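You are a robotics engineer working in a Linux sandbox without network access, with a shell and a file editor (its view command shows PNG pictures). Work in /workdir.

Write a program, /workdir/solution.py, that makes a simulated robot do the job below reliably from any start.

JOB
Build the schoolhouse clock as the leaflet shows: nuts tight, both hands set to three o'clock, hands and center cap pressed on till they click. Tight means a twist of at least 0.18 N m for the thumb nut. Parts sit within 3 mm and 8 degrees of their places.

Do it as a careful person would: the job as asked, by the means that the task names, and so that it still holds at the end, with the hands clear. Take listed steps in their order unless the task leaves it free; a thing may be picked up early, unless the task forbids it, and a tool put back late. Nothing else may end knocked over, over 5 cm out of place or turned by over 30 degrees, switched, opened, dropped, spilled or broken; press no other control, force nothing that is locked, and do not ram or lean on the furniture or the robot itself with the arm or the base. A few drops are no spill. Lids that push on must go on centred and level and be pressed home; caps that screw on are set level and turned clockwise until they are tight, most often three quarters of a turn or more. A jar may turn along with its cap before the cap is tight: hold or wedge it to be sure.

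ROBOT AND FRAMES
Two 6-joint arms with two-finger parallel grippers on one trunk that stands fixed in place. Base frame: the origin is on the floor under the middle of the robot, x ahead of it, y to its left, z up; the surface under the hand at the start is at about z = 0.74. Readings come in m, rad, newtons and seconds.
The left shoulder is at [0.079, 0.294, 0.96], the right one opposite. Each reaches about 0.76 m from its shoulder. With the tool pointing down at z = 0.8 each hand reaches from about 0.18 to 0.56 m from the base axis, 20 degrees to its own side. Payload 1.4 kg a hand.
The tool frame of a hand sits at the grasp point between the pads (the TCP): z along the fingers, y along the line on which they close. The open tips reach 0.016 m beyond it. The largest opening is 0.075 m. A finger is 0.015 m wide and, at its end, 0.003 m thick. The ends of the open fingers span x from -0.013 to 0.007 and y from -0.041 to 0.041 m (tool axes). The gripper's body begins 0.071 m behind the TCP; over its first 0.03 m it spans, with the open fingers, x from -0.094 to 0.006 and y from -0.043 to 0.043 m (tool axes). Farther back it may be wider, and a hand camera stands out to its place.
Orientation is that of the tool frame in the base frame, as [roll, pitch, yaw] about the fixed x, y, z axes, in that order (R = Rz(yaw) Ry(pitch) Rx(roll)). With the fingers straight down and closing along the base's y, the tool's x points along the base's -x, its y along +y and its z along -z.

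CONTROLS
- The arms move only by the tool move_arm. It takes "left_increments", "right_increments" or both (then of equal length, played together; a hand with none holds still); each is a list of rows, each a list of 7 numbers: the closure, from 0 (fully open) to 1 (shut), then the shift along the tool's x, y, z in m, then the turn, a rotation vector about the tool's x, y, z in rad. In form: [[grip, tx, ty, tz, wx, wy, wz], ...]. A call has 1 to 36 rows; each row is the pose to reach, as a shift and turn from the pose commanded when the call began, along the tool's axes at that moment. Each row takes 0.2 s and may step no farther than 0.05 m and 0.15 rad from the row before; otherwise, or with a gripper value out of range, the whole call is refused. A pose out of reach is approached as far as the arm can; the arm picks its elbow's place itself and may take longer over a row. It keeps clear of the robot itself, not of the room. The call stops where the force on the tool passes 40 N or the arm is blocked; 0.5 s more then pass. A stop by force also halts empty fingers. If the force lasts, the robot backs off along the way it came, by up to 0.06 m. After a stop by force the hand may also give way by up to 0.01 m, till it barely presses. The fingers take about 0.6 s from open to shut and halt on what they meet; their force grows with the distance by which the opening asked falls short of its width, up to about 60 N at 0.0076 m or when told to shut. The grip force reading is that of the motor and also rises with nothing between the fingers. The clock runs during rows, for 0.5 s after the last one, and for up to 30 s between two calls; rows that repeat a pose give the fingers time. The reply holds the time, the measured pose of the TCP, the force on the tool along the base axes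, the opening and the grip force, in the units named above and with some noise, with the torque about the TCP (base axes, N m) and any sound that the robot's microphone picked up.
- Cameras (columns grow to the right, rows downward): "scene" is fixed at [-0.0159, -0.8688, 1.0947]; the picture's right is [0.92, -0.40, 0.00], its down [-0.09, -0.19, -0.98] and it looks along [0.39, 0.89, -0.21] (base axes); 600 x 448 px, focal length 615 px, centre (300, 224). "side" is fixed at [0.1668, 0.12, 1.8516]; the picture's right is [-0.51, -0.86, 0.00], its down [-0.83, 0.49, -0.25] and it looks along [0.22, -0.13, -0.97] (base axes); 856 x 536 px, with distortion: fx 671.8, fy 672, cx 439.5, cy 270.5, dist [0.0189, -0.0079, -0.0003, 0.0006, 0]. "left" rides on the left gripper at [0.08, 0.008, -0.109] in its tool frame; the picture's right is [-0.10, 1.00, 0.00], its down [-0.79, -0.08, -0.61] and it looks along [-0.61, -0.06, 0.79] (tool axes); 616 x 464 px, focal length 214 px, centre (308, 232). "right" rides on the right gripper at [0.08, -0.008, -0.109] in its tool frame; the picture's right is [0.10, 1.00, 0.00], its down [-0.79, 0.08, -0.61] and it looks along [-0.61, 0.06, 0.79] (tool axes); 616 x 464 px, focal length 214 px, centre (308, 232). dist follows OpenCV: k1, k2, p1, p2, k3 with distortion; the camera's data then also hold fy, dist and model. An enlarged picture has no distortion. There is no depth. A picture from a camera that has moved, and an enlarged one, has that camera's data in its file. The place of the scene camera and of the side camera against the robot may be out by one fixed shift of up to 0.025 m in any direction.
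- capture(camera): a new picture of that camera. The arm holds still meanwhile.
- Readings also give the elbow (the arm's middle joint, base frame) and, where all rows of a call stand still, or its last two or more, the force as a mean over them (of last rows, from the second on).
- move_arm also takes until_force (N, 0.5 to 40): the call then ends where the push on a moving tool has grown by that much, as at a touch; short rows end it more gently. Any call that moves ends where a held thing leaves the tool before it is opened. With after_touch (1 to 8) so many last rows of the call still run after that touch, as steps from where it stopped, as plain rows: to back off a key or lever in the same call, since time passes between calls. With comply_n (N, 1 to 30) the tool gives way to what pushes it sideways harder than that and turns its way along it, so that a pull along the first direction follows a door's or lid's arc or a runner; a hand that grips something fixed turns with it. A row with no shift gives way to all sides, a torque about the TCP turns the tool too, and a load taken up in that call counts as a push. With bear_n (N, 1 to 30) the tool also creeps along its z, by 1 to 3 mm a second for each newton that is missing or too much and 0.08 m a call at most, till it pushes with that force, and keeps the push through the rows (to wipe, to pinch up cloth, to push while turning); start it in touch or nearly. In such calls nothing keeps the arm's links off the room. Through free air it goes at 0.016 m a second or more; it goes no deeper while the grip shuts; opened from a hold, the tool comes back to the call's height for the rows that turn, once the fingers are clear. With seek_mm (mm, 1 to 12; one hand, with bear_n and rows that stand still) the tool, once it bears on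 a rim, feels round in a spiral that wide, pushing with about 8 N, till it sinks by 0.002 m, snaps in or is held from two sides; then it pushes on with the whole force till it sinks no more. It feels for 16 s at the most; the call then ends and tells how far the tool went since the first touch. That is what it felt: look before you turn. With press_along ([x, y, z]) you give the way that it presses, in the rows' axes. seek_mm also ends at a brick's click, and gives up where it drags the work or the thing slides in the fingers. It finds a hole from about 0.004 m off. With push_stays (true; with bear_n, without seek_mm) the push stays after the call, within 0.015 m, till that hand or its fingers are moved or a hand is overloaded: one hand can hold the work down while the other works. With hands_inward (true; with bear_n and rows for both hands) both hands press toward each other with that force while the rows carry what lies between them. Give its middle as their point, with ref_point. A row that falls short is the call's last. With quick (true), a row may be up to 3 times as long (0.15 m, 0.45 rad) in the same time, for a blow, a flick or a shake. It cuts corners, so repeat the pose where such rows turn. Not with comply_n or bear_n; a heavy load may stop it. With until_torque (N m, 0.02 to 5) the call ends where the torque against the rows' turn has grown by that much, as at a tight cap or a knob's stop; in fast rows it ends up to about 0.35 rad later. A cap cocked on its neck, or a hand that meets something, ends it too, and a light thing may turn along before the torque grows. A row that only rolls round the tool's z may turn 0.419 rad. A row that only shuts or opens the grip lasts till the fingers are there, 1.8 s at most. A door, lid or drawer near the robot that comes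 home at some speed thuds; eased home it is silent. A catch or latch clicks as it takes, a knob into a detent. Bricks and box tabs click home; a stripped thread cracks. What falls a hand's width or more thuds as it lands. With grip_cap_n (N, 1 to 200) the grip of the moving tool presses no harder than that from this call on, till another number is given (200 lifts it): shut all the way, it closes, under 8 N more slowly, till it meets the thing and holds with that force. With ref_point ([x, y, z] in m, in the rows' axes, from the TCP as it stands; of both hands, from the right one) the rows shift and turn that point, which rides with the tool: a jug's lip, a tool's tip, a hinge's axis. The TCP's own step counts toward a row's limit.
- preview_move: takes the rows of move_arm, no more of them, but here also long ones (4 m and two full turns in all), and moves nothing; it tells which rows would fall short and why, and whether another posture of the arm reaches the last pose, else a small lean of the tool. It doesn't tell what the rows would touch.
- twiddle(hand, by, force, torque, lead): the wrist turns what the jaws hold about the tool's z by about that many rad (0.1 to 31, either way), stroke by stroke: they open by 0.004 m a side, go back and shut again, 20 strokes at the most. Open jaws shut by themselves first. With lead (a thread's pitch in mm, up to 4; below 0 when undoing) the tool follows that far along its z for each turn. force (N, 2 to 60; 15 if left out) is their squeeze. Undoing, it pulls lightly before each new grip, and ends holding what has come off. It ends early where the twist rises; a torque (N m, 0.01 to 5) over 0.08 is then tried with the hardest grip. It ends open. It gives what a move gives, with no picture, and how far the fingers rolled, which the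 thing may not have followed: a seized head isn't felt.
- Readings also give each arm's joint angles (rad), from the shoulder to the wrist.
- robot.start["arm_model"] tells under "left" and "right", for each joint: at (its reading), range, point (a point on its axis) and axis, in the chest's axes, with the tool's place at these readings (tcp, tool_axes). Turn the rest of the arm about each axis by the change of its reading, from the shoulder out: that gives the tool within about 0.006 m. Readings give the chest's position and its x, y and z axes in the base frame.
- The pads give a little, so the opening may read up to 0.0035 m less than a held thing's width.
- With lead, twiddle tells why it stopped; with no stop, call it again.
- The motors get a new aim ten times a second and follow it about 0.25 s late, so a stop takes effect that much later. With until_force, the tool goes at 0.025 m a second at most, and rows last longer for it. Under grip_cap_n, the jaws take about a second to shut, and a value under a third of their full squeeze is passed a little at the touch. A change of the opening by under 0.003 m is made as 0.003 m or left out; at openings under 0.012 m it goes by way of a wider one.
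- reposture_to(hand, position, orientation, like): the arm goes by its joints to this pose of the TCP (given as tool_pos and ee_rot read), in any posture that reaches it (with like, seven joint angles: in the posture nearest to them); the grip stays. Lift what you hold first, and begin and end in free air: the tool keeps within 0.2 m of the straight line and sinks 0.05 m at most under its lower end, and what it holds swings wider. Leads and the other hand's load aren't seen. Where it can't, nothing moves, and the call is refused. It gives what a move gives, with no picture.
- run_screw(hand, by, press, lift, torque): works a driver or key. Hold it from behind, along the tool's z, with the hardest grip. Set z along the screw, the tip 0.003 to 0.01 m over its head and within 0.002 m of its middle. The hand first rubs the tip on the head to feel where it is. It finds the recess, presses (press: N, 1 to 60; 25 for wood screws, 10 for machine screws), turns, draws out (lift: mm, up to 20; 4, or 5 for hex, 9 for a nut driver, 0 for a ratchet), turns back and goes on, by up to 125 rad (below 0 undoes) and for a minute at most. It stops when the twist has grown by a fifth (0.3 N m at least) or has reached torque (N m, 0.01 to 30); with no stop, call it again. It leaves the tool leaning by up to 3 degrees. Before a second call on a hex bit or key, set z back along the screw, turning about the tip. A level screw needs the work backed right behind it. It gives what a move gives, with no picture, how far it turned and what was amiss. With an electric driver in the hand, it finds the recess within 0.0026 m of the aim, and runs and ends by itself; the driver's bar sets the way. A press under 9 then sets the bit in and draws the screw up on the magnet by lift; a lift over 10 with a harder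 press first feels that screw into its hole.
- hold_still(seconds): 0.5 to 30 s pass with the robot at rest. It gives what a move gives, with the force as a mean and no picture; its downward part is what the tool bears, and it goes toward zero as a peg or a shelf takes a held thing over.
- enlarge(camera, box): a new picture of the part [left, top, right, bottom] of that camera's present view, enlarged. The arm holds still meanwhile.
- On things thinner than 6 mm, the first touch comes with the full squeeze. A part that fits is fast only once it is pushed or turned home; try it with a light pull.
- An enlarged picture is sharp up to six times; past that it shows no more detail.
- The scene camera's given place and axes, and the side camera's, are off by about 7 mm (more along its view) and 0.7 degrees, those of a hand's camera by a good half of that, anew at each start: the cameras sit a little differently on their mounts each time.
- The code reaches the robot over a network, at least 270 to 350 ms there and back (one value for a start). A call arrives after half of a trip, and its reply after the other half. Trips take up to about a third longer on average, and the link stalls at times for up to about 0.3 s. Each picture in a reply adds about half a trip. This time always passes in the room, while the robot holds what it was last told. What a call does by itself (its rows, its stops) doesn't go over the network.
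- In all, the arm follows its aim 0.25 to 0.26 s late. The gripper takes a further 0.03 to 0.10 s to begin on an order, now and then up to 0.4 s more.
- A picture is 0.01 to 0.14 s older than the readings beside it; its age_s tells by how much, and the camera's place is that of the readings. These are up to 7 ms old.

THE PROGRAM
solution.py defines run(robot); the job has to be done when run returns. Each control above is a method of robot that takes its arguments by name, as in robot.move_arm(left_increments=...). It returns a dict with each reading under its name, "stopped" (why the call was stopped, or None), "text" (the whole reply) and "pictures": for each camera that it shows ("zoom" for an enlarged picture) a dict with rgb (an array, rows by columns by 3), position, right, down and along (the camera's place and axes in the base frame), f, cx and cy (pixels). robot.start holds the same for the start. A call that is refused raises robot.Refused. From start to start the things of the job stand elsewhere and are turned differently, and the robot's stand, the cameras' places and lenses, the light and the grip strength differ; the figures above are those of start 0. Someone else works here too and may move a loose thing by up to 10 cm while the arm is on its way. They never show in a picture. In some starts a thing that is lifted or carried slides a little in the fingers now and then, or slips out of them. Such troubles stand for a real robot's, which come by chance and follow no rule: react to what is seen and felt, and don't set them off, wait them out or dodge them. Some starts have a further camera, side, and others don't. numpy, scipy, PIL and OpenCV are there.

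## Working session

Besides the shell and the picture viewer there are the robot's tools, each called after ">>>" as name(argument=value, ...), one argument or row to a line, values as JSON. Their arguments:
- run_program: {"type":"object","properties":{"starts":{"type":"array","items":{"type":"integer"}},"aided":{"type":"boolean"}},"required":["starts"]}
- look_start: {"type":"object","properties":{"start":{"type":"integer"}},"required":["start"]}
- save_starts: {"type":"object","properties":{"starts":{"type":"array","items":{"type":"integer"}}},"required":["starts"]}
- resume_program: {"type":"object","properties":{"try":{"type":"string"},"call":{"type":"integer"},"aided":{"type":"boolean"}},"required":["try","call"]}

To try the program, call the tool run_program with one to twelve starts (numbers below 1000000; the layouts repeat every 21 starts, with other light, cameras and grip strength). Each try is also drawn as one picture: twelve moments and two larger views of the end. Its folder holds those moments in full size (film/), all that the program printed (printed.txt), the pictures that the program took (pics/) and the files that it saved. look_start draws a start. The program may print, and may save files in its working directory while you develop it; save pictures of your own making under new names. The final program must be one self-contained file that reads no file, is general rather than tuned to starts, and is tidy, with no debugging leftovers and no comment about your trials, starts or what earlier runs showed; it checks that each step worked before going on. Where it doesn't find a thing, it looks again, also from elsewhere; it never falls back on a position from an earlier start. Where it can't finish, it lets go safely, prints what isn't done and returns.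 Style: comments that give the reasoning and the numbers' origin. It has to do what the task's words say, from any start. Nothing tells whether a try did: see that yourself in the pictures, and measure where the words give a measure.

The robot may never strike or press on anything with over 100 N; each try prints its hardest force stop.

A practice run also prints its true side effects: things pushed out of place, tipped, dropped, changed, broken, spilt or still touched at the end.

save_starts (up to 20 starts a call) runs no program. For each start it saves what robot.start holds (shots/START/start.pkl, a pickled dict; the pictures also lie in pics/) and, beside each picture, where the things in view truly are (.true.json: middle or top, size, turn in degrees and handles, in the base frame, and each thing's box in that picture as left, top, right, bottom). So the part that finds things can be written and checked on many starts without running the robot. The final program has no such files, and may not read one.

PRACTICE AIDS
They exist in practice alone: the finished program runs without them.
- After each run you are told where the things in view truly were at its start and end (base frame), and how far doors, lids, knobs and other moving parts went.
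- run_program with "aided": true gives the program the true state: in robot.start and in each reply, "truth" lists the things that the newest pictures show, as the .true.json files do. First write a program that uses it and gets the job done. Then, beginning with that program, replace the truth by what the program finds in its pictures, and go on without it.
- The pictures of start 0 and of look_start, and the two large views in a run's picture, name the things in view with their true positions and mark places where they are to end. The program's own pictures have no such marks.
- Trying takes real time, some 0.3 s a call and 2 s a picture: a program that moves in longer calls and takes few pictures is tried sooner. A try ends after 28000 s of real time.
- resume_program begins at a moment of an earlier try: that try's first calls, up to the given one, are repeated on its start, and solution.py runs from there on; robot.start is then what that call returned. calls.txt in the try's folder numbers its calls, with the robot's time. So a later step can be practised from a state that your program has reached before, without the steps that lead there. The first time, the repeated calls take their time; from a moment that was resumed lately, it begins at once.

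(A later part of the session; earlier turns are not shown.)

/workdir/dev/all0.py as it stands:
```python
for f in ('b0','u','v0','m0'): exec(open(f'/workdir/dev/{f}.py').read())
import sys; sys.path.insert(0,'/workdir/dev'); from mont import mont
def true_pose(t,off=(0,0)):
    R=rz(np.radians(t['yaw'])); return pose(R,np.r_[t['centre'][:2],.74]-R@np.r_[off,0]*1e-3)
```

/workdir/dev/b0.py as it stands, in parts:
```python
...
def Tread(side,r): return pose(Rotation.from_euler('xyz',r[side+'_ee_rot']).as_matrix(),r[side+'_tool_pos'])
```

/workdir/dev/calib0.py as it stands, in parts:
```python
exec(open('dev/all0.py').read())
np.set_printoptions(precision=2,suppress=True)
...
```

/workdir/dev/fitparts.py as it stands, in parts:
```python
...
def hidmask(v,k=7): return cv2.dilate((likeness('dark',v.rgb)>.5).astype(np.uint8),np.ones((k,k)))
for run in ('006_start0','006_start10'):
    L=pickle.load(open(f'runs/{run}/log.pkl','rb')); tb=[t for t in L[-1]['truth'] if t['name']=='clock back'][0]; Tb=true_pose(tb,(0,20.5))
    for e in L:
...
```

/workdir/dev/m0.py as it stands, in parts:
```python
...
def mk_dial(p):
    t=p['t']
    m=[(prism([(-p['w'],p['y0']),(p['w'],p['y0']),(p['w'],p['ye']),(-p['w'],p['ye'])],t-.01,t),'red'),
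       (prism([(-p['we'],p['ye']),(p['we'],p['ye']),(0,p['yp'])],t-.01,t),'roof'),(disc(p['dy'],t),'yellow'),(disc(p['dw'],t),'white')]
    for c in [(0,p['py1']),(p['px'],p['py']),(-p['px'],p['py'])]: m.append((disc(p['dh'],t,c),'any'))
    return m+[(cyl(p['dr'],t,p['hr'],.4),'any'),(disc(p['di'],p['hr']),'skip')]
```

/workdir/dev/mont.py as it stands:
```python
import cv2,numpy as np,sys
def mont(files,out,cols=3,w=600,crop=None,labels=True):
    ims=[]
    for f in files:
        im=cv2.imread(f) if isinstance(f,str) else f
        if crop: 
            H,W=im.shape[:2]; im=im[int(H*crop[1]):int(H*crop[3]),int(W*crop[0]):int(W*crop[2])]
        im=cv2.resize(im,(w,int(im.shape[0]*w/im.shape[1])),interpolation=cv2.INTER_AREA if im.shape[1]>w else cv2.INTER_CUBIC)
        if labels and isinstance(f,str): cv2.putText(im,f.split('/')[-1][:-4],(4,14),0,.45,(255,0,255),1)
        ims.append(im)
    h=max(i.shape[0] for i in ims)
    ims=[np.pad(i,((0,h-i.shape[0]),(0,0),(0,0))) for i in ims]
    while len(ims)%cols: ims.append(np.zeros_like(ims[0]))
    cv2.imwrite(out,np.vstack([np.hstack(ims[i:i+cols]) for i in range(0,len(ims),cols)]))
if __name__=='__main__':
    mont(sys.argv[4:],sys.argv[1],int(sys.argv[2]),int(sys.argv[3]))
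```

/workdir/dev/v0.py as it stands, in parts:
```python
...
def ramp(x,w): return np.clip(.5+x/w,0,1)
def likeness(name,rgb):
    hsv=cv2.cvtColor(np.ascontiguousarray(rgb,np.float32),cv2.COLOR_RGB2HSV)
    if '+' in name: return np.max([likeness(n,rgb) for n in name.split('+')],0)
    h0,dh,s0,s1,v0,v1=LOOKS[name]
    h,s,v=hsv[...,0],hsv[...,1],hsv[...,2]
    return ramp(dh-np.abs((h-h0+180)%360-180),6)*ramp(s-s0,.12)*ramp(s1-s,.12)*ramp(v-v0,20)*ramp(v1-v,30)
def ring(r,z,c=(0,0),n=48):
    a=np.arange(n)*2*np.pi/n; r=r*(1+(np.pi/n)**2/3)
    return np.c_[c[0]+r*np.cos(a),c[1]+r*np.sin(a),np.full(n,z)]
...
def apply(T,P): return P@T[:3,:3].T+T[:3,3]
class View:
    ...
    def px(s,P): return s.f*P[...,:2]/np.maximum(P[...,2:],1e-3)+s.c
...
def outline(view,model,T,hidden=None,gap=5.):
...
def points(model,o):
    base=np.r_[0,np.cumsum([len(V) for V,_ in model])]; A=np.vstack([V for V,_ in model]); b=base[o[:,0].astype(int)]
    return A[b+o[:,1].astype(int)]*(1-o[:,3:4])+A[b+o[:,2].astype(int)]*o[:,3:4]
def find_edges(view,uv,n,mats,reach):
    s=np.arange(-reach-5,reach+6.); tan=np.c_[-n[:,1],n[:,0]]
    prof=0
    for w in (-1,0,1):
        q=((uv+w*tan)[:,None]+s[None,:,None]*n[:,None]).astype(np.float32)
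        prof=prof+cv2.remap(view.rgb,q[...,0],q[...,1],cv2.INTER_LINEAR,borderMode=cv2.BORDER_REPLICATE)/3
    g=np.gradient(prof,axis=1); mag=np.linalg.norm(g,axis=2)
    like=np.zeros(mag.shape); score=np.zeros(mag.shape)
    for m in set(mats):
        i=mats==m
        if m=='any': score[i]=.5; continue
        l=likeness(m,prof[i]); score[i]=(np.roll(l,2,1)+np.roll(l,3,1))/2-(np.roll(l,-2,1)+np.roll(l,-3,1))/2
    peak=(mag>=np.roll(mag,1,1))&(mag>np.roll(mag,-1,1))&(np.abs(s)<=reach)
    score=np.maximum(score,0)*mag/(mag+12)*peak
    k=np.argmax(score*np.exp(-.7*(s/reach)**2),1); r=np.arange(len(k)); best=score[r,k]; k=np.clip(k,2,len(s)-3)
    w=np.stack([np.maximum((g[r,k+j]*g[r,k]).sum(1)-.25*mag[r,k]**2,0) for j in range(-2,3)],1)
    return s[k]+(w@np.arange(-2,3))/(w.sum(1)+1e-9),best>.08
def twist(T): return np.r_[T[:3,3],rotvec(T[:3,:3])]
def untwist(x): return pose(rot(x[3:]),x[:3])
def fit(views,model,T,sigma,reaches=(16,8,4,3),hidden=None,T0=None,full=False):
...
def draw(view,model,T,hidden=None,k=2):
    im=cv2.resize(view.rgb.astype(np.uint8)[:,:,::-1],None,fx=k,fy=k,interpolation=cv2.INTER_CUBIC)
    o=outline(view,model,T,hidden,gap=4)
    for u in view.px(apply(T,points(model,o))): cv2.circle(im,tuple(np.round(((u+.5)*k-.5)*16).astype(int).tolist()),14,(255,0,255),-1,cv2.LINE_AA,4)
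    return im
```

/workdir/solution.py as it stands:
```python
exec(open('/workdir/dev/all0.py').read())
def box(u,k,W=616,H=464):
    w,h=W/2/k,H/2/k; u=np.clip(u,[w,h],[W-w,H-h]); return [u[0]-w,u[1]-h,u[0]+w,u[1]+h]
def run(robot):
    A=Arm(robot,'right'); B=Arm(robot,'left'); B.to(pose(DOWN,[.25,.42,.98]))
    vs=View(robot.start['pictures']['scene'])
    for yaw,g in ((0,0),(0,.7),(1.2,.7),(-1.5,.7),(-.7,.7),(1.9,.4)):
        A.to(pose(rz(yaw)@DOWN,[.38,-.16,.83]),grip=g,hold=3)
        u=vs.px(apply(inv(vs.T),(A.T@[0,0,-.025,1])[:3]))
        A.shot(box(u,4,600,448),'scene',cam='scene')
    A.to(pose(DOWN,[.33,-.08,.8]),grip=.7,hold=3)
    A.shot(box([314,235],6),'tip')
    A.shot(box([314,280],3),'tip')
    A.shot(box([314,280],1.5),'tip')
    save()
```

View /workdir/tmp/a.png

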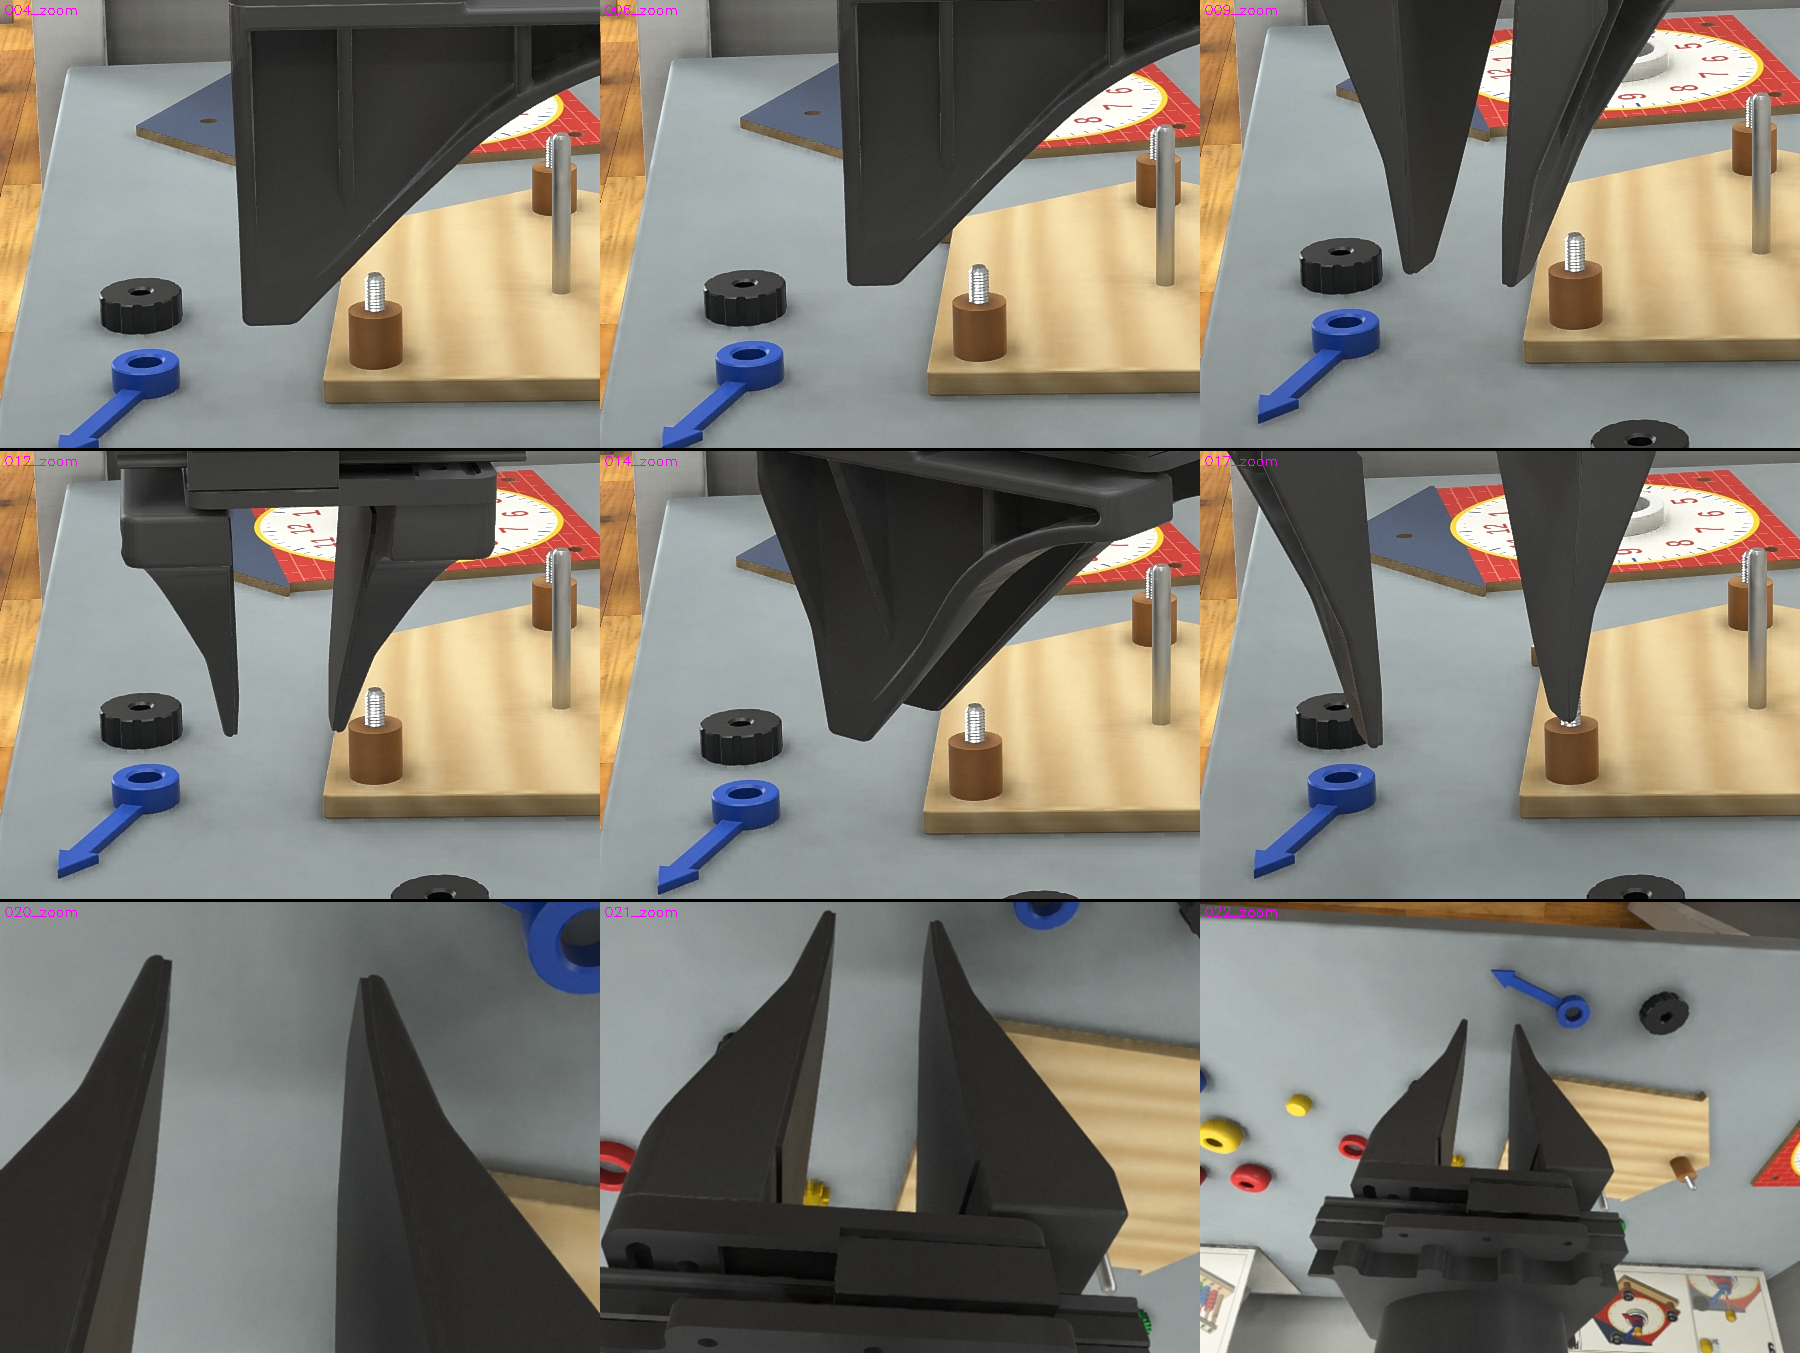

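```bash
cd /workdir; python3 - <<'E'
import re
s=open('dev/v0.py').read()
s=s.replace("        l=likeness(m,prof[i]);","        l=likeness(m,prof[i]) if m!='dark' else darkness(prof[i]);")
s+='''
def darkness(prof):
    v=prof.max(2); ref=np.maximum(v.max(1,keepdims=True),70)
    return ramp(.68-v/ref,.15)*ramp(.4-(v-prof.min(2))/(v+15),.12)*ramp(135-v,30)
'''
open('dev/v0.py','w').write(s)
E
cat > dev/fitfing.py <<'E'
exec(open('dev/all0.py').read())
np.set_printoptions(precision=2,suppress=True)
def fingers(p,w):
    m=[]
    for s in (-1,1):
        def sec(z,xb,t,tb): 
            y=w/2+p['k']*(16-z)/50
            return [(p['xf']+p['kx']*(16-z)/50,s*y,z),(p['xf']+p['kx']*(16-z)/50,s*(y+t),z),(xb,s*y,z),(xb,s*(y+tb),z)]
        a=sec(16,p['xb0'],p['t0'],p['t0']); b=sec(p['z1'],p['xb1'],p['t1'],p['t1']); c=sec(-30,p['xb2'],p['t2'],p['t2']*.8); d=sec(-48,-75,26,18)+sec(-72,-95,30,30)
        m+=[(np.array(a+b)*1e-3,'dark'),(np.array(b+c)*1e-3,'dark'),(np.array(c+d)*1e-3,'skip')]
    return m
PF=dict(k=0,kx=0,xf=6.5,xb0=-6.5,t0=3,z1=-4,xb1=-26,t1=7,xb2=-52,t2=18)
obs=[]
for run in ('006_start0','006_start10'):
    L=pickle.load(open(f'runs/{run}/log.pkl','rb'))
    for e in L:
        if e['kind']=='pic' and e['tag']=='fing':
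            v=View(e['pic']); X=inv(Tread(e['side'],e['r']))@v.T; obs.append((run,e['side'],v,e['r'][e['side']+'_gripper_width']*1e3,inv(X)))
p=dict(PF); free=['k','kx','xb0','t0','z1','xb1','t1','xb2','t2']; S=np.array([.004]*3+[.007]*3)
groups=sorted({o[:2] for o in obs}); T={g:[o[4] for o in obs if o[:2]==g][0] for g in groups}; T0=dict(T)
for g in groups:
    o=[o for o in obs if o[:2]==g][1]; T[g]=fit([o[2]],fingers(p,o[3]),T[g],S*[1,1,1,.3,.3,.3],(30,20,10))[0]
for rd in range(8):
    rows=[];rs=[]
    for run,side,v,w,_ in obs:
        g=(run,side); m=fingers(p,w); o=outline(v,m,T[g]); P=points(m,o); C=apply(T[g],P); uv=v.px(C); n=o[:,4:6]
        d,ok=find_edges(v,uv,n,np.array(['dark']*len(o)),12 if rd<3 else 5); ok&=o[:,0]%3<2
        gr=np.c_[n,-(n*C[:,:2]).sum(1)/C[:,2]]*v.f/C[:,2:]@T[g][:3,:3]
        J=np.zeros((len(o),len(free)+24)); i=len(free)+6*groups.index(g); J[:,i:i+6]=np.c_[gr,np.cross(P,gr)]
        for j,k in enumerate(free): J[:,j]=((points(fingers({**p,k:p[k]+.01},w),o)-P)*gr).sum(1)/.01
        rows.append(J[ok]); rs.append(-d[ok])
    J=np.vstack(rows); r=np.concatenate(rs); w=1/(1+(r/max(.5,4*.6**rd))**2)
    W=np.r_[np.ones(len(free))*.2,np.tile(1/S**2,4)*4]; x0=np.r_[np.zeros(len(free)),np.concatenate([twist(inv(T0[g])@T[g]) for g in groups])]
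    dx=-np.linalg.solve((J.T*w)@J+np.diag(W),J.T@(w*r)+W*x0)
    for j,k in enumerate(free): p[k]+=dx[j]
    for i,g in enumerate(groups): T[g]=T[g]@untwist(dx[len(free)+6*i:][:6])
print({k:round(float(x),2) for k,x in p.items()},np.median(abs(r)))
for g in groups:
    print(g,twist(inv(T0[g])@T[g])*1e3,'cam shift in cam axes',twist(T0[g]@inv(T[g]))*1e3)
    for o in obs:
        if o[:2]==g: t,q,H=fit([o[2]],fingers(p,o[3]),T[g],S,(6,4,3),T0=T0[g]); print('   ',round(o[3],1),round(q,2),twist(inv(T[g])@t)*1e3)
mont([draw(o[2],fingers(p,o[3]),T[o[:2]]) for o in (obs[0],obs[6])],'tmp/a.png',2,900)
E
python3 dev/fitfing.py
```

```text
{'k': 1.4, 'kx': 0.47, 'xf': 6.5, 'xb0': -6.04, 't0': 2.96, 'z1': -10.2, 'xb1': -28.01, 't1': 6.73, 'xb2': -41.57, 't2': 14.23} 0.3336271719177293
('006_start0', 'left') [-3.87 -0.63 -1.9   1.8   1.08 -5.26] cam shift in cam axes [ 0.49 -4.37 -0.89 -0.9  -1.72  5.32]
    74.9 0.92 [ 0.04  0.01 -0.03 -0.32 -0.72  0.29]
    49.0 0.93 [-0.03 -0.01 -0.06 -0.96 -1.26 -1.78]
    23.0 0.84 [ 0.06  0.04 -0.27  0.34 -0.86  3.03]
    10.9 0.9 [-0.41 -0.11  0.64  1.87 -0.31  4.7 ]
('006_start0', 'right') [ 2.65 -0.13 -8.43  4.82  8.25 -3.1 ] cam shift in cam axes [-0.27 -4.19  8.27 -8.68  1.22  4.9 ]
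    74.9 0.89 [ 0.05 -0.    0.01  0.77  0.32 -0.14]
    49.0 0.85 [ 0.05  0.06 -0.26  1.73 -2.2   4.39]
    23.0 0.82 [-0.01 -0.04 -0.22 -0.12 -2.9  -2.72]
    10.9 0.81 [ 0.13  0.   -0.34 -2.04 -3.13 -5.37]
('006_start10', 'left') [ 0.22 -7.15  0.46  4.39 -3.49  1.78] cam shift in cam axes [ 6.55  0.45 -0.68  3.9   4.28  1.05]
    75.0 0.81 [ 0.11 -0.07 -0.04 -2.61  0.96 -3.23]
    49.0 0.83 [ 0.08 -0.02 -0.12 -2.63 -0.85 -3.38]
    23.0 0.86 [-0.15 -0.07  0.02 -4.01  1.59 -1.97]
    11.0 0.83 [ 0.32  0.12 -0.75 -0.   -0.63  3.65]
('006_start10', 'right') [ 0.92  0.87 -3.18  4.37  1.42 -1.58] cam shift in cam axes [-1.28 -1.54  3.02 -1.84  2.36  3.83]
    75.0 0.89 [ 0.01  0.01  0.06  0.89 -0.82  0.49]
    49.0 0.94 [ 0.06  0.03 -0.16  0.97 -1.21  3.05]
    23.0 0.83 [ 0.15 -0.06 -0.46 -0.61 -1.86 -2.63]
    11.0 0.86 [-1.08  0.21  1.79 -1.96 -0.24 -3.13]
```

View /workdir/tmp/a.png

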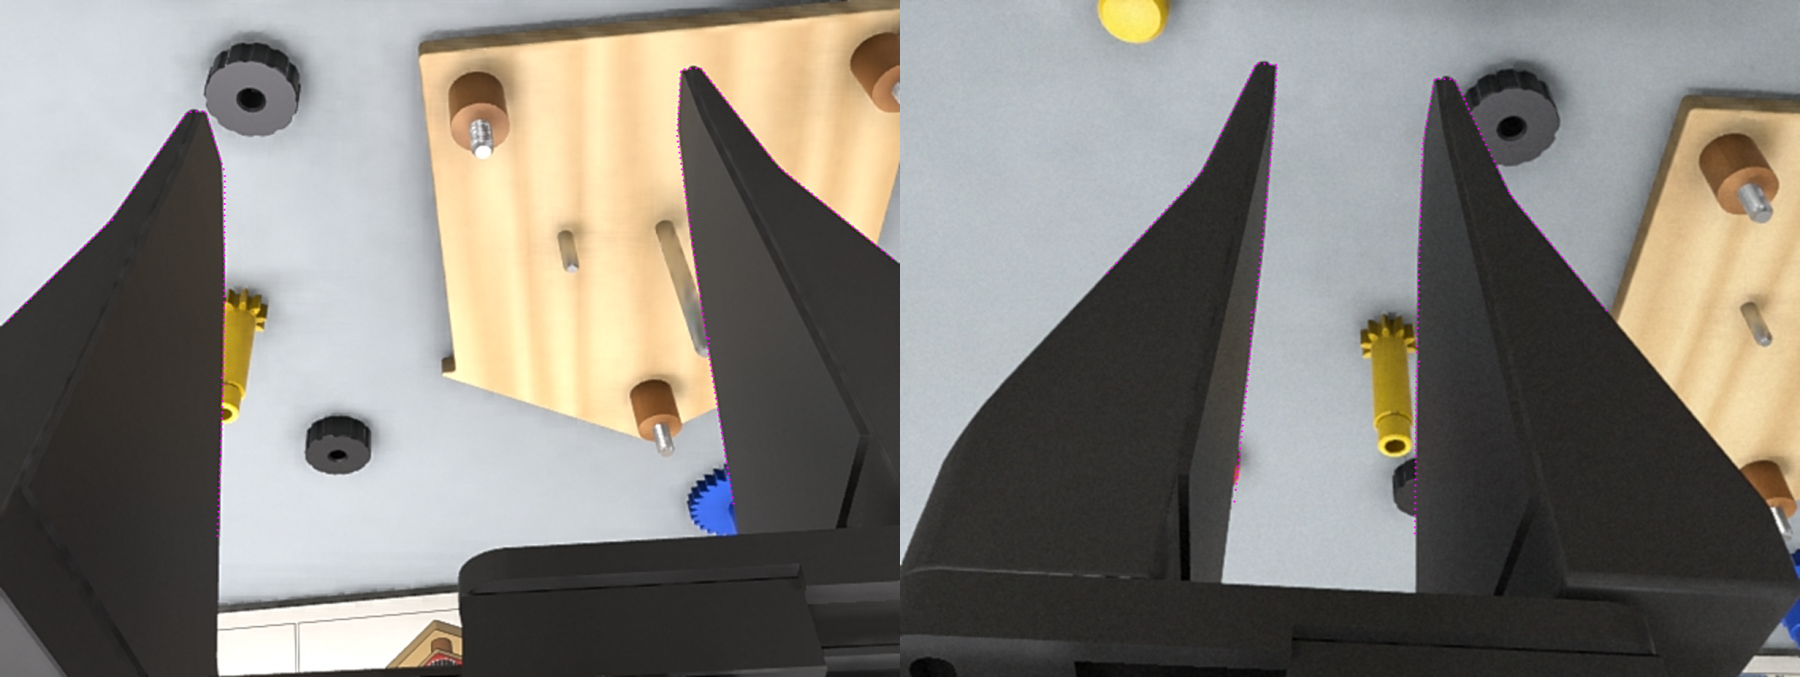

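```bash
cd /workdir; mkdir -p src
cat > src/a_base.py <<'E'
"""Build the schoolhouse clock."""
import cv2
import numpy as np
from scipy import ndimage
from scipy.optimize import least_squares
from scipy.spatial.transform import Rotation

inv = np.linalg.inv
norm = np.linalg.norm
MM = 1e-3
DEG = np.pi / 180


class Trouble(Exception):
    """A step did not work out; the caller may look again and retry."""


# ---------------------------------------------------------------- geometry

def rot(vector):
    return Rotation.from_rotvec(vector).as_matrix()


def rotvec(R):
    return Rotation.from_matrix(R).as_rotvec()


def about(axis, angle):
    """Rotation about a frame axis (0, 1, 2); angle may be an array."""
    angle = np.asarray(angle, float)
    i, j = (axis + 1) % 3, (axis + 2) % 3
    R = np.zeros(angle.shape + (3, 3))
    R[..., axis, axis] = 1
    R[..., i, i] = R[..., j, j] = np.cos(angle)
    R[..., j, i] = np.sin(angle)
    R[..., i, j] = -np.sin(angle)
    return R


def pose(R=np.eye(3), p=(0, 0, 0)):
    """4 x 4 pose(s) from rotation(s) and position(s)."""
    R, p = np.asarray(R, float), np.asarray(p, float)
    T = np.zeros(np.broadcast_shapes(R.shape[:-2], p.shape[:-1]) + (4, 4))
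    T[..., :3, :3], T[..., :3, 3], T[..., 3, 3] = R, p, 1
    return T


def shift(x=0.0, y=0.0, z=0.0):
    return pose(p=(x, y, z))


def spin(angle):
    return pose(about(2, angle))


def apply(T, points):
    return np.asarray(points) @ T[:3, :3].T + T[:3, 3]


def twist(T):
    return np.r_[T[:3, 3], rotvec(T[:3, :3])]


def untwist(x):
    return pose(rot(x[3:]), x[:3])


def wrap(angle):
    return (angle + np.pi) % (2 * np.pi) - np.pi


def yaw_of(T):
    return np.arctan2(T[1, 0], T[0, 0])


def lean_of(T):
    """Angle between a pose's z axis and the vertical."""
    return np.arccos(np.clip(T[2, 2], -1, 1))


def upright(T):
    """The pose turned about its origin, the shortest way, until z points up."""
    axis = np.cross(T[:3, 2], (0, 0, 1))
    return pose(rot(axis / (norm(axis) + 1e-12) * lean_of(T)) @ T[:3, :3], T[:3, 3])


# -------------------------------------------------------------- kinematics
# Link sizes and joint ranges are those of robot.start["arm_model"].  The six
# angles here are base yaw, shoulder, elbow, wrist pitch, wrist side tilt and
# roll, with the same sense for both arms.

DOWN = np.diag([-1.0, 1.0, -1.0])      # fingers down, closing along y
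UPPER_ARM = 0.264
FOREARM = np.array([0.245, 0, 0.060])
WRIST_DROP = 0.074                     # pitch axis to the wrist's centre
WRIST_TO_TCP = np.array([0.044, 0, 0.1663])
FULL_STRETCH = UPPER_ARM + norm(FOREARM)
LOWEST = np.array([-2.58, -1.535, 0.24, -1.535, -1.535, -2.059])
HIGHEST = np.array([2.58, 2.059, 3.054, 1.535, 1.535, 2.059])


def forward(base, q):
    """Pose of the TCP for six joint angles."""
    elbow = q[1] + q[2] - np.pi / 2
    pitch = elbow + q[3] - np.pi / 2
    wrist = ((0.02, 0, 0) + about(1, q[1]) @ (0, 0, UPPER_ARM)
             + about(1, elbow) @ FOREARM + about(1, pitch) @ (0, 0, -WRIST_DROP))
    R = about(2, q[0]) @ about(1, pitch) @ about(0, q[4]) @ about(2, q[5]) @ DOWN
    return pose(R, base + about(2, q[0]) @ wrist + R @ WRIST_TO_TCP)


def inverse(base, T):
    """Joint angles for TCP pose(s), and the stretch (m) that is left."""
    R = T[..., :3, :3]
    wrist = T[..., :3, 3] - R @ WRIST_TO_TCP - base
    yaw = np.arctan2(wrist[..., 1], wrist[..., 0])
    M = about(2, -yaw) @ R @ DOWN
    pitch = np.arctan2(M[..., 0, 2], M[..., 2, 2])
    x = np.hypot(wrist[..., 0], wrist[..., 1]) - 0.02 + WRIST_DROP * np.sin(pitch)
    z = wrist[..., 2] + WRIST_DROP * np.cos(pitch)
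    span = np.hypot(x, z)
    cosine = (UPPER_ARM ** 2 + span ** 2 - FOREARM @ FOREARM) / (2 * UPPER_ARM * span)
    shoulder = np.pi / 2 - np.arctan2(z, x) - np.arccos(np.clip(cosine, -1, 1))
    elbow = np.arctan2(FOREARM[2], FOREARM[0]) - np.arctan2(
        z - UPPER_ARM * np.cos(shoulder), x - UPPER_ARM * np.sin(shoulder))
    q = np.stack([yaw, shoulder, elbow - shoulder + np.pi / 2, pitch - elbow + np.pi / 2,
                  -np.arcsin(np.clip(M[..., 1, 2], -1, 1)),
                  np.arctan2(M[..., 1, 0], M[..., 1, 1])], -1)
    return q, FULL_STRETCH - span


def tool_axes(yaw, tilt=0.0):
    """Fingers down, leaning by tilt so that they point towards azimuth yaw."""
    return about(2, yaw) @ about(1, -np.asarray(tilt, float)) @ DOWN
E
cat > src/b_models.py <<'E'


# ------------------------------------------------------------------ shapes
# A shape is a list of convex pieces (corner points, material), bottom first,
# so that painting them in order gives the view from above.  Sizes are in mm,
# measured in enlarged pictures of the kit.  The origin is under the bore; on
# the back and the dial +y is twelve o'clock and +x three o'clock.

def circle(diameter, z, centre=(0, 0), corners=48):
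    a = np.arange(corners) * 2 * np.pi / corners
    r = diameter / 2 * (1 + (np.pi / corners) ** 2 / 3)     # same mean radius
    return np.c_[centre[0] + r * np.cos(a), centre[1] + r * np.sin(a),
                 np.full(corners, z)] * MM


def cylinder(diameter, z0, z1, chamfer=0.0, centre=(0, 0)):
    return np.vstack([circle(diameter, z0, centre), circle(diameter, z1 - chamfer, centre),
                      circle(diameter - 2 * chamfer, z1, centre)])


def prism(corners, z0, z1):
    return np.array([(x, y, z) for z in (z0, z1) for x, y in corners]) * MM


def wheel(teeth, root, tip, widths, height):
    """The root disc and the teeth; widths are at a tooth's foot, middle, tip."""
    radii = (root / 2 - 0.5, (root + tip) / 4, tip / 2)
    tooth = prism([(r, s * w / 2) for r, w in zip(radii, widths) for s in (-1, 1)], 0, height)
    return [tooth @ about(2, 2 * np.pi * k / teeth) for k in range(teeth)] + [
        cylinder(root, 0, height)]


def clock_hand(hub, stem, neck, barb, tip):
    return [prism([(x, s * stem / 2) for x in (hub / 2 - 2, neck) for s in (-1, 1)], 0, 2.65),
            prism([(neck, -barb / 2), (tip, 0), (neck, barb / 2)], 0, 2.65),
            cylinder(hub, 0, 8.3, 0.55)]


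def coloured(pieces, material):
    return [(piece, material) for piece in pieces]


def moved(shape, T):
    return [(apply(T, piece), material) for piece, material in shape]


POSTS = ((0, 84.7), (57.5, -57.5), (-57.5, -57.5))
SHORT_PIN = (32.25, 0)
PLATE_TOP, POST_TOP, STUD_TOP, SHORT_PIN_TOP, LONG_PIN_TOP = 8.1, 24.5, 34.8, 23.4, 61.2
DIAL_TOP = 4.0

BACK_PLATE = coloured([prism([(-72.2, -72.3), (72.2, -72.3), (72.2, 63.6), (-72.2, 63.6)],
                             0, PLATE_TOP),
                       prism([(-78.3, 63.6), (78.3, 63.6), (0, 114.4)], 0, PLATE_TOP)], "wood")
BACK_POSTS = [(cylinder(15.9, PLATE_TOP, POST_TOP, 0, c), "post") for c in POSTS]
STUDS = [(cylinder(6, POST_TOP, STUD_TOP, 0.9, c), "steel") for c in POSTS]
PINS = [(cylinder(4.9, PLATE_TOP, SHORT_PIN_TOP, 0.8, SHORT_PIN), "steel"),
        (cylinder(5.9, PLATE_TOP, LONG_PIN_TOP, 0.9), "steel")]

SHAPES = {
    "back": BACK_PLATE + BACK_POSTS + STUDS + PINS,
    "minute gear": coloured(wheel(10, 12.2, 18.85, (2.2, 2.4, 0.7), 6.6)
                            + [cylinder(11.9, 6.6, 38), cylinder(9.8, 38, 45.95)], "yellow"),
    "double gear": coloured(wheel(30, 44.65, 51.15, (3.7, 2.45, 0.8), 6.05)
                            + [cylinder(13, 6, 15)], "green"),
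    "hour gear": coloured(wheel(32, 47.8, 54.35, (3.7, 2.45, 0.85), 6.05)
                          + [cylinder(21, 6, 22), cylinder(18.1, 22, 30.5, 0.5)], "blue"),
    "dial": [(prism([(-72.6, -72.6), (72.6, -72.6), (72.6, 62.2), (-72.6, 62.2)],
                    DIAL_TOP, DIAL_TOP), "red"),
             (prism([(-81.2, 62.2), (81.2, 62.2), (0, 114.9)], DIAL_TOP, DIAL_TOP), "roof"),
             (circle(128.9, DIAL_TOP), "yellow"), (circle(124.5, DIAL_TOP), "white"),
             (cylinder(46, DIAL_TOP, 12), "unseen")],
    "nut": [(cylinder(26.1, 0, 10, 0.5), "dark")],
    "hour hand": coloured(clock_hand(27, 9.05, 26.35, 14.95, 39.3), "red"),
    "minute hand": coloured(clock_hand(19.95, 6.3, 44.55, 12.25, 57.4), "blue"),
    "cap": [(cylinder(17.1, 0, 10.4, 2.0), "yellow")],
}

TIP_Z = 0.016      # the fingers' ends, along the tool's z


def finger_shape(opening):
    """Both fingers and the gripper's body, in the tool frame."""
    shape = []
    for side in (-1, 1):
        def section(z, rear, front_thickness, rear_thickness):
            x, y = 6.5 + 0.0094 * (16 - z), opening / MM / 2 + 0.028 * (16 - z)
            return [(x, side * y, z), (x, side * (y + front_thickness), z),
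                    (rear, side * y, z), (rear, side * (y + rear_thickness), z)]
        end, knee = section(16, -6.0, 2.96, 2.96), section(-10.2, -28.0, 6.73, 6.73)
        middle = section(-30, -41.6, 14.2, 11.4)
        root = section(-50, -94, 24, 24) + section(-71, -94, 27, 27)
        shape += [(np.array(end + knee) * MM, "dark"), (np.array(knee + middle) * MM, "dark"),
                  (np.array(middle + root) * MM, "unseen")]
    body = [(x, y) for x in (-94, 7) for y in (-52, 52)]
    return shape + [(prism(body, -101, -68), "unseen")]
E
cat > src/c_vision.py <<'E'


# ------------------------------------------------------------------ vision
# Hue, its tolerance (degrees), and the ranges of saturation and value of each
# material.  They are wide because every picture has its own exposure and cast.
MATERIALS = {
    "yellow": (48, 13, 0.50, 1.1, 50, 300), "green": (135, 30, 0.30, 1.1, 20, 300),
    "blue": (225, 18, 0.42, 1.1, 30, 300), "red": (358, 14, 0.40, 1.1, 45, 300),
    "wood": (37, 16, 0.18, 0.68, 60, 300), "post": (23, 9, 0.42, 0.85, 40, 235),
    "steel": (0, 999, -1, 0.30, 40, 300), "white": (0, 999, -1, 0.22, 130, 300),
    "roof": (222, 30, 0.18, 0.60, 35, 165), "dark": (0, 999, -1, 0.45, -20, 135),
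}


def ramp(x, width):
    return np.clip(0.5 + x / width, 0, 1)


def likeness(material, rgb, bright=None):
    """How much (0..1) pixels look like a material; dark is relative to bright."""
    hsv = cv2.cvtColor(np.ascontiguousarray(rgb, np.float32), cv2.COLOR_RGB2HSV)
    h, s, v = hsv[..., 0], hsv[..., 1], hsv[..., 2]
    hue, tolerance, s0, s1, v0, v1 = MATERIALS[material]
    if material == "dark":
        s = s * v / (v + 15)               # noise must not pass for colour
    like = (ramp(tolerance - np.abs((h - hue + 180) % 360 - 180), 6) * ramp(s - s0, 0.12)
            * ramp(s1 - s, 0.12) * ramp(v - v0, 20) * ramp(v1 - v, 30))
    if material == "dark":
        bright = np.percentile(v, 75) if bright is None else bright
        like = like * ramp(0.66 - v / np.maximum(bright, 70), 0.15)
    return like


def hull(uv):
    return cv2.convexHull(uv.astype(np.float32), returnPoints=False)[:, 0]


def paint(image, uv, value):
    corners = np.round(np.clip(uv[hull(uv)], -2e4, 2e4) * 16).astype(np.int32)
    cv2.fillConvexPoly(image, corners, value, 8, 4)


class View:
    """A picture, the camera's pose, and the pixels that the hand hides."""

    def __init__(self, rgb, f, centre, T):
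        self.rgb, self.f, self.centre, self.T = rgb, f, np.asarray(centre, float), T
        self.height, self.width = rgb.shape[:2]
        self.hidden = np.zeros(rgb.shape[:2], np.uint8)

    def pixels(self, points):
        C = (np.asarray(points) - self.T[:3, 3]) @ self.T[:3, :3]
        return self.f * C[..., :2] / np.maximum(C[..., 2:], 1e-3) + self.centre

    def on_plane(self, uv, z):
        """The points at height z that these pixels look at."""
        uv = (np.asarray(uv, float) - self.centre) / self.f
        ray = np.concatenate([uv, np.ones(uv.shape[:-1] + (1,))], -1) @ self.T[:3, :3].T
        return self.T[:3, 3] + ray * (z - self.T[2, 3]) / np.minimum(ray[..., 2:], -1e-3)

    def inside(self, uv, border=0):
        return ((uv >= border) & (uv <= (self.width - 1 - border,
                                         self.height - 1 - border))).all(-1)

    def labels(self, shape, T):
        """For each pixel, 1 + the index of the piece that is seen there."""
        image = np.zeros((self.height, self.width), np.uint8)
        for k, (piece, _) in enumerate(shape):
            paint(image, self.pixels(apply(T, piece)), k + 1)
        return image

    def hide(self, shape, T):
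        """Mask what the shape covers, and 0.7 mm round it at the fingertips."""
        size = 2 * int(2 + 0.005 * self.f) + 1
        self.hidden |= cv2.dilate(self.labels(shape, T), np.ones((size, size))) > 0

    def window(self, low, high, size):
        """The part between two pixel corners, scaled to about size pixels."""
        x0, y0 = np.clip(low, 0, (self.width - 8, self.height - 8)).astype(int)
        x1, y1 = np.clip(high, (x0 + 8, y0 + 8), (self.width, self.height)).astype(int)
        scale = min(1.0, size / max(x1 - x0, y1 - y0))
        rgb = cv2.resize(self.rgb[y0:y1, x0:x1], None, fx=scale, fy=scale,
                         interpolation=cv2.INTER_AREA)
        view = View(rgb, self.f * scale, (self.centre - (x0, y0) + 0.5) * scale - 0.5, self.T)
        view.hidden = cv2.resize(self.hidden[y0:y1, x0:x1], rgb.shape[1::-1],
                                 interpolation=cv2.INTER_NEAREST)
        return view


def outline(view, shape, T, spacing=5.0):
    """Visible points where one material of the shape borders on another.

    Gives the points (shape frame), their outward normals in the picture, and
    their materials.
    """
    points, normals, index = [], [], []
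    for k, (piece, material) in enumerate(shape):
        uv = view.pixels(apply(T, piece))
        a = hull(uv)
        b = np.roll(a, -1)
        side = uv[b] - uv[a]
        length = norm(side, axis=1) + 1e-9
        run = np.r_[0, np.cumsum(length)]
        if material == "unseen" or run[-1] > 2e4:
            continue
        s = np.arange(spacing / 2, run[-1], spacing)
        e = np.searchsorted(run, s) - 1
        t = ((s - run[e]) / length[e])[:, None]
        points.append(piece[a[e]] * (1 - t) + piece[b[e]] * t)
        normals.append(np.c_[side[e, 1], -side[e, 0]] / length[e, None])
        index.append(np.full(len(s), k + 1))
    if not points:
        return np.zeros((0, 3)), np.zeros((0, 2)), np.zeros(0, str)
    points, normals, index = (np.concatenate(x) for x in (points, normals, index))
    uv = view.pixels(apply(T, points))
    keep = view.inside(uv, 4)
    points, normals, index, uv = points[keep], normals[keep], index[keep], uv[keep]

    def beside(image, distance):
        u, v = np.round(uv + distance * normals).astype(int).T
        return image[v, u]

    labels = view.labels(shape, T)
    materials = np.array([""] + [material for _, material in shape])
    outer = beside(labels, 2.5)
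    keep = ((beside(labels, -1.5) == index) & (outer < index)
            & (materials[outer] != materials[index]) & (beside(view.hidden, 0) == 0))
    return points[keep], normals[keep], materials[index[keep]]


def find_edges(view, uv, normals, materials, reach):
    """Along each normal, the offset (px) at which its material ends."""
    s = np.arange(-reach - 5, reach + 6.0)
    profile = 0
    for sideways in (-1, 0, 1):
        q = (uv + sideways * normals[:, ::-1] * (-1, 1))[:, None] + s[:, None] * normals[:, None]
        profile = profile + cv2.remap(view.rgb, q.astype(np.float32), None, cv2.INTER_LINEAR,
                                      borderMode=cv2.BORDER_REPLICATE) / 3
    gradient = np.gradient(profile, axis=1)
    slope = norm(gradient, axis=2)
    drop = np.zeros(slope.shape)
    for material in set(materials):
        rows = materials == material
        like = likeness(material, profile[rows], profile[rows].max((1, 2))[:, None])
        drop[rows] = sum(np.roll(like, k, 1) - np.roll(like, -k, 1) for k in (2, 3)) / 2
    peak = (slope >= np.roll(slope, 1, 1)) & (slope > np.roll(slope, -1, 1))
    score = np.maximum(drop, 0) * slope / (slope + 12) * (peak & (np.abs(s) <= reach))
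    rows = np.arange(len(uv))
    k = np.argmax(score * np.exp(-0.7 * (s / reach) ** 2), 1)
    found = score[rows, k] > 0.08
    # The centroid of the gradient's peak places the edge to a tenth of a pixel.
    k, near = np.clip(k, 2, len(s) - 3), np.arange(-2, 3)
    weight = np.stack([(gradient[rows, k + j] * gradient[rows, k]).sum(1) for j in near], 1)
    weight = np.maximum(weight - 0.25 * slope[rows, k, None] ** 2, 0)
    return s[k] + weight @ near / (weight.sum(1) + 1e-9), found


def fit(views, shape, T, sigma, reaches=(16, 8, 4, 3), prior=None):
    """Move the shape until its outline lies on the edges in the pictures.

    sigma is how far the pose may differ from the prior, along and about its
    own axes.  Gives the pose and the share of the outline that was matched.
    """
    prior = T if prior is None else prior
    stiffness = np.diag(1 / np.asarray(sigma, float) ** 2)
    for reach in reaches:
        matches, total = [], 0
        for view in views:
            points, normals, materials = outline(view, shape, T)
            total += len(points)
            if len(points):
                uv = view.pixels(apply(T, points))
                offset, found = find_edges(view, uv, normals, materials, reach)
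                edges = uv + offset[:, None] * normals
                matches.append((view, points[found], normals[found], edges[found]))
        if sum(len(m[1]) for m in matches) < 10:
            return T, 0.0
        for step in range(6):
            errors, jacobian = [], []
            for view, points, normals, edges in matches:
                local = inv(view.T) @ T
                C = apply(local, points)
                errors.append(((view.pixels(apply(T, points)) - edges) * normals).sum(1))
                g = np.c_[normals, -(normals * C[:, :2]).sum(1) / C[:, 2]] * view.f / C[:, 2:]
                g = g @ local[:3, :3]
                jacobian.append(np.c_[g, np.cross(points, g)])
            errors, jacobian = np.concatenate(errors), np.vstack(jacobian)
            # Wrong edges lose their weight as the scale shrinks to a pixel.
            weight = (1 + (errors / max(1.0, reach / 2 * 0.6 ** step)) ** 2) ** -2
            pull = jacobian.T @ (weight * errors) + stiffness @ twist(inv(prior) @ T)
            T = T @ untwist(-np.linalg.solve((jacobian.T * weight) @ jacobian + stiffness, pull))
    return T, float((np.abs(errors) < 1.5).sum() / total)
E
cat > dev/dial_fit.py <<'E'
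exec(open('dev/all0.py').read())
L=pickle.load(open('runs/007_start15/log.pkl','rb'))
obs,backobs=pickle.load(open('tmp/obs.pkl','rb'))
v,Tc,t=obs['clock dial'][0]
print(len(obs['clock dial']),[o[0].f for o in obs['clock dial']])
p=dict(w=72.6,y0=-72.6,ye=62.2,we=81.2,yp=114.9,t=4,py1=84.7,px=57.5,py=-57.5,dh=7,dy=128.9,dw=124.5,dr=46,hr=12,di=34)
ims=[]
for v,Tc,t in obs['clock dial']:
    T,q,H=fit([v],mk_dial(p)[:4],Tc@true_pose(t,(0,19.5)),[.005]*3+[.01]*3,(24,12,6,4))
    u=v.px(T[:3,3]); s=v.f/T[2,3]*.035; k=500/(2*s)
    im=cv2.warpAffine(v.rgb,np.array([[k,0,250-k*u[0]],[0,k,250-k*u[1]]]),(500,500),flags=cv2.INTER_CUBIC).clip(0,255).astype(np.uint8)[:,:,::-1].copy()
    for d,z in ((44,12),(44,4),(33,12)):
        for w in v.px(apply(T,ring(d/2,z)*1e-3)): cv2.circle(im,tuple(np.round(250+k*(w-u)).astype(int).tolist()),1,(255,0,255),-1)
    ims.append(im)
mont(ims,'tmp/a.png',3,500)
E
python3 dev/dial_fit.py
```

```text
3 [410.0, 2173.0, 1838.1]
```

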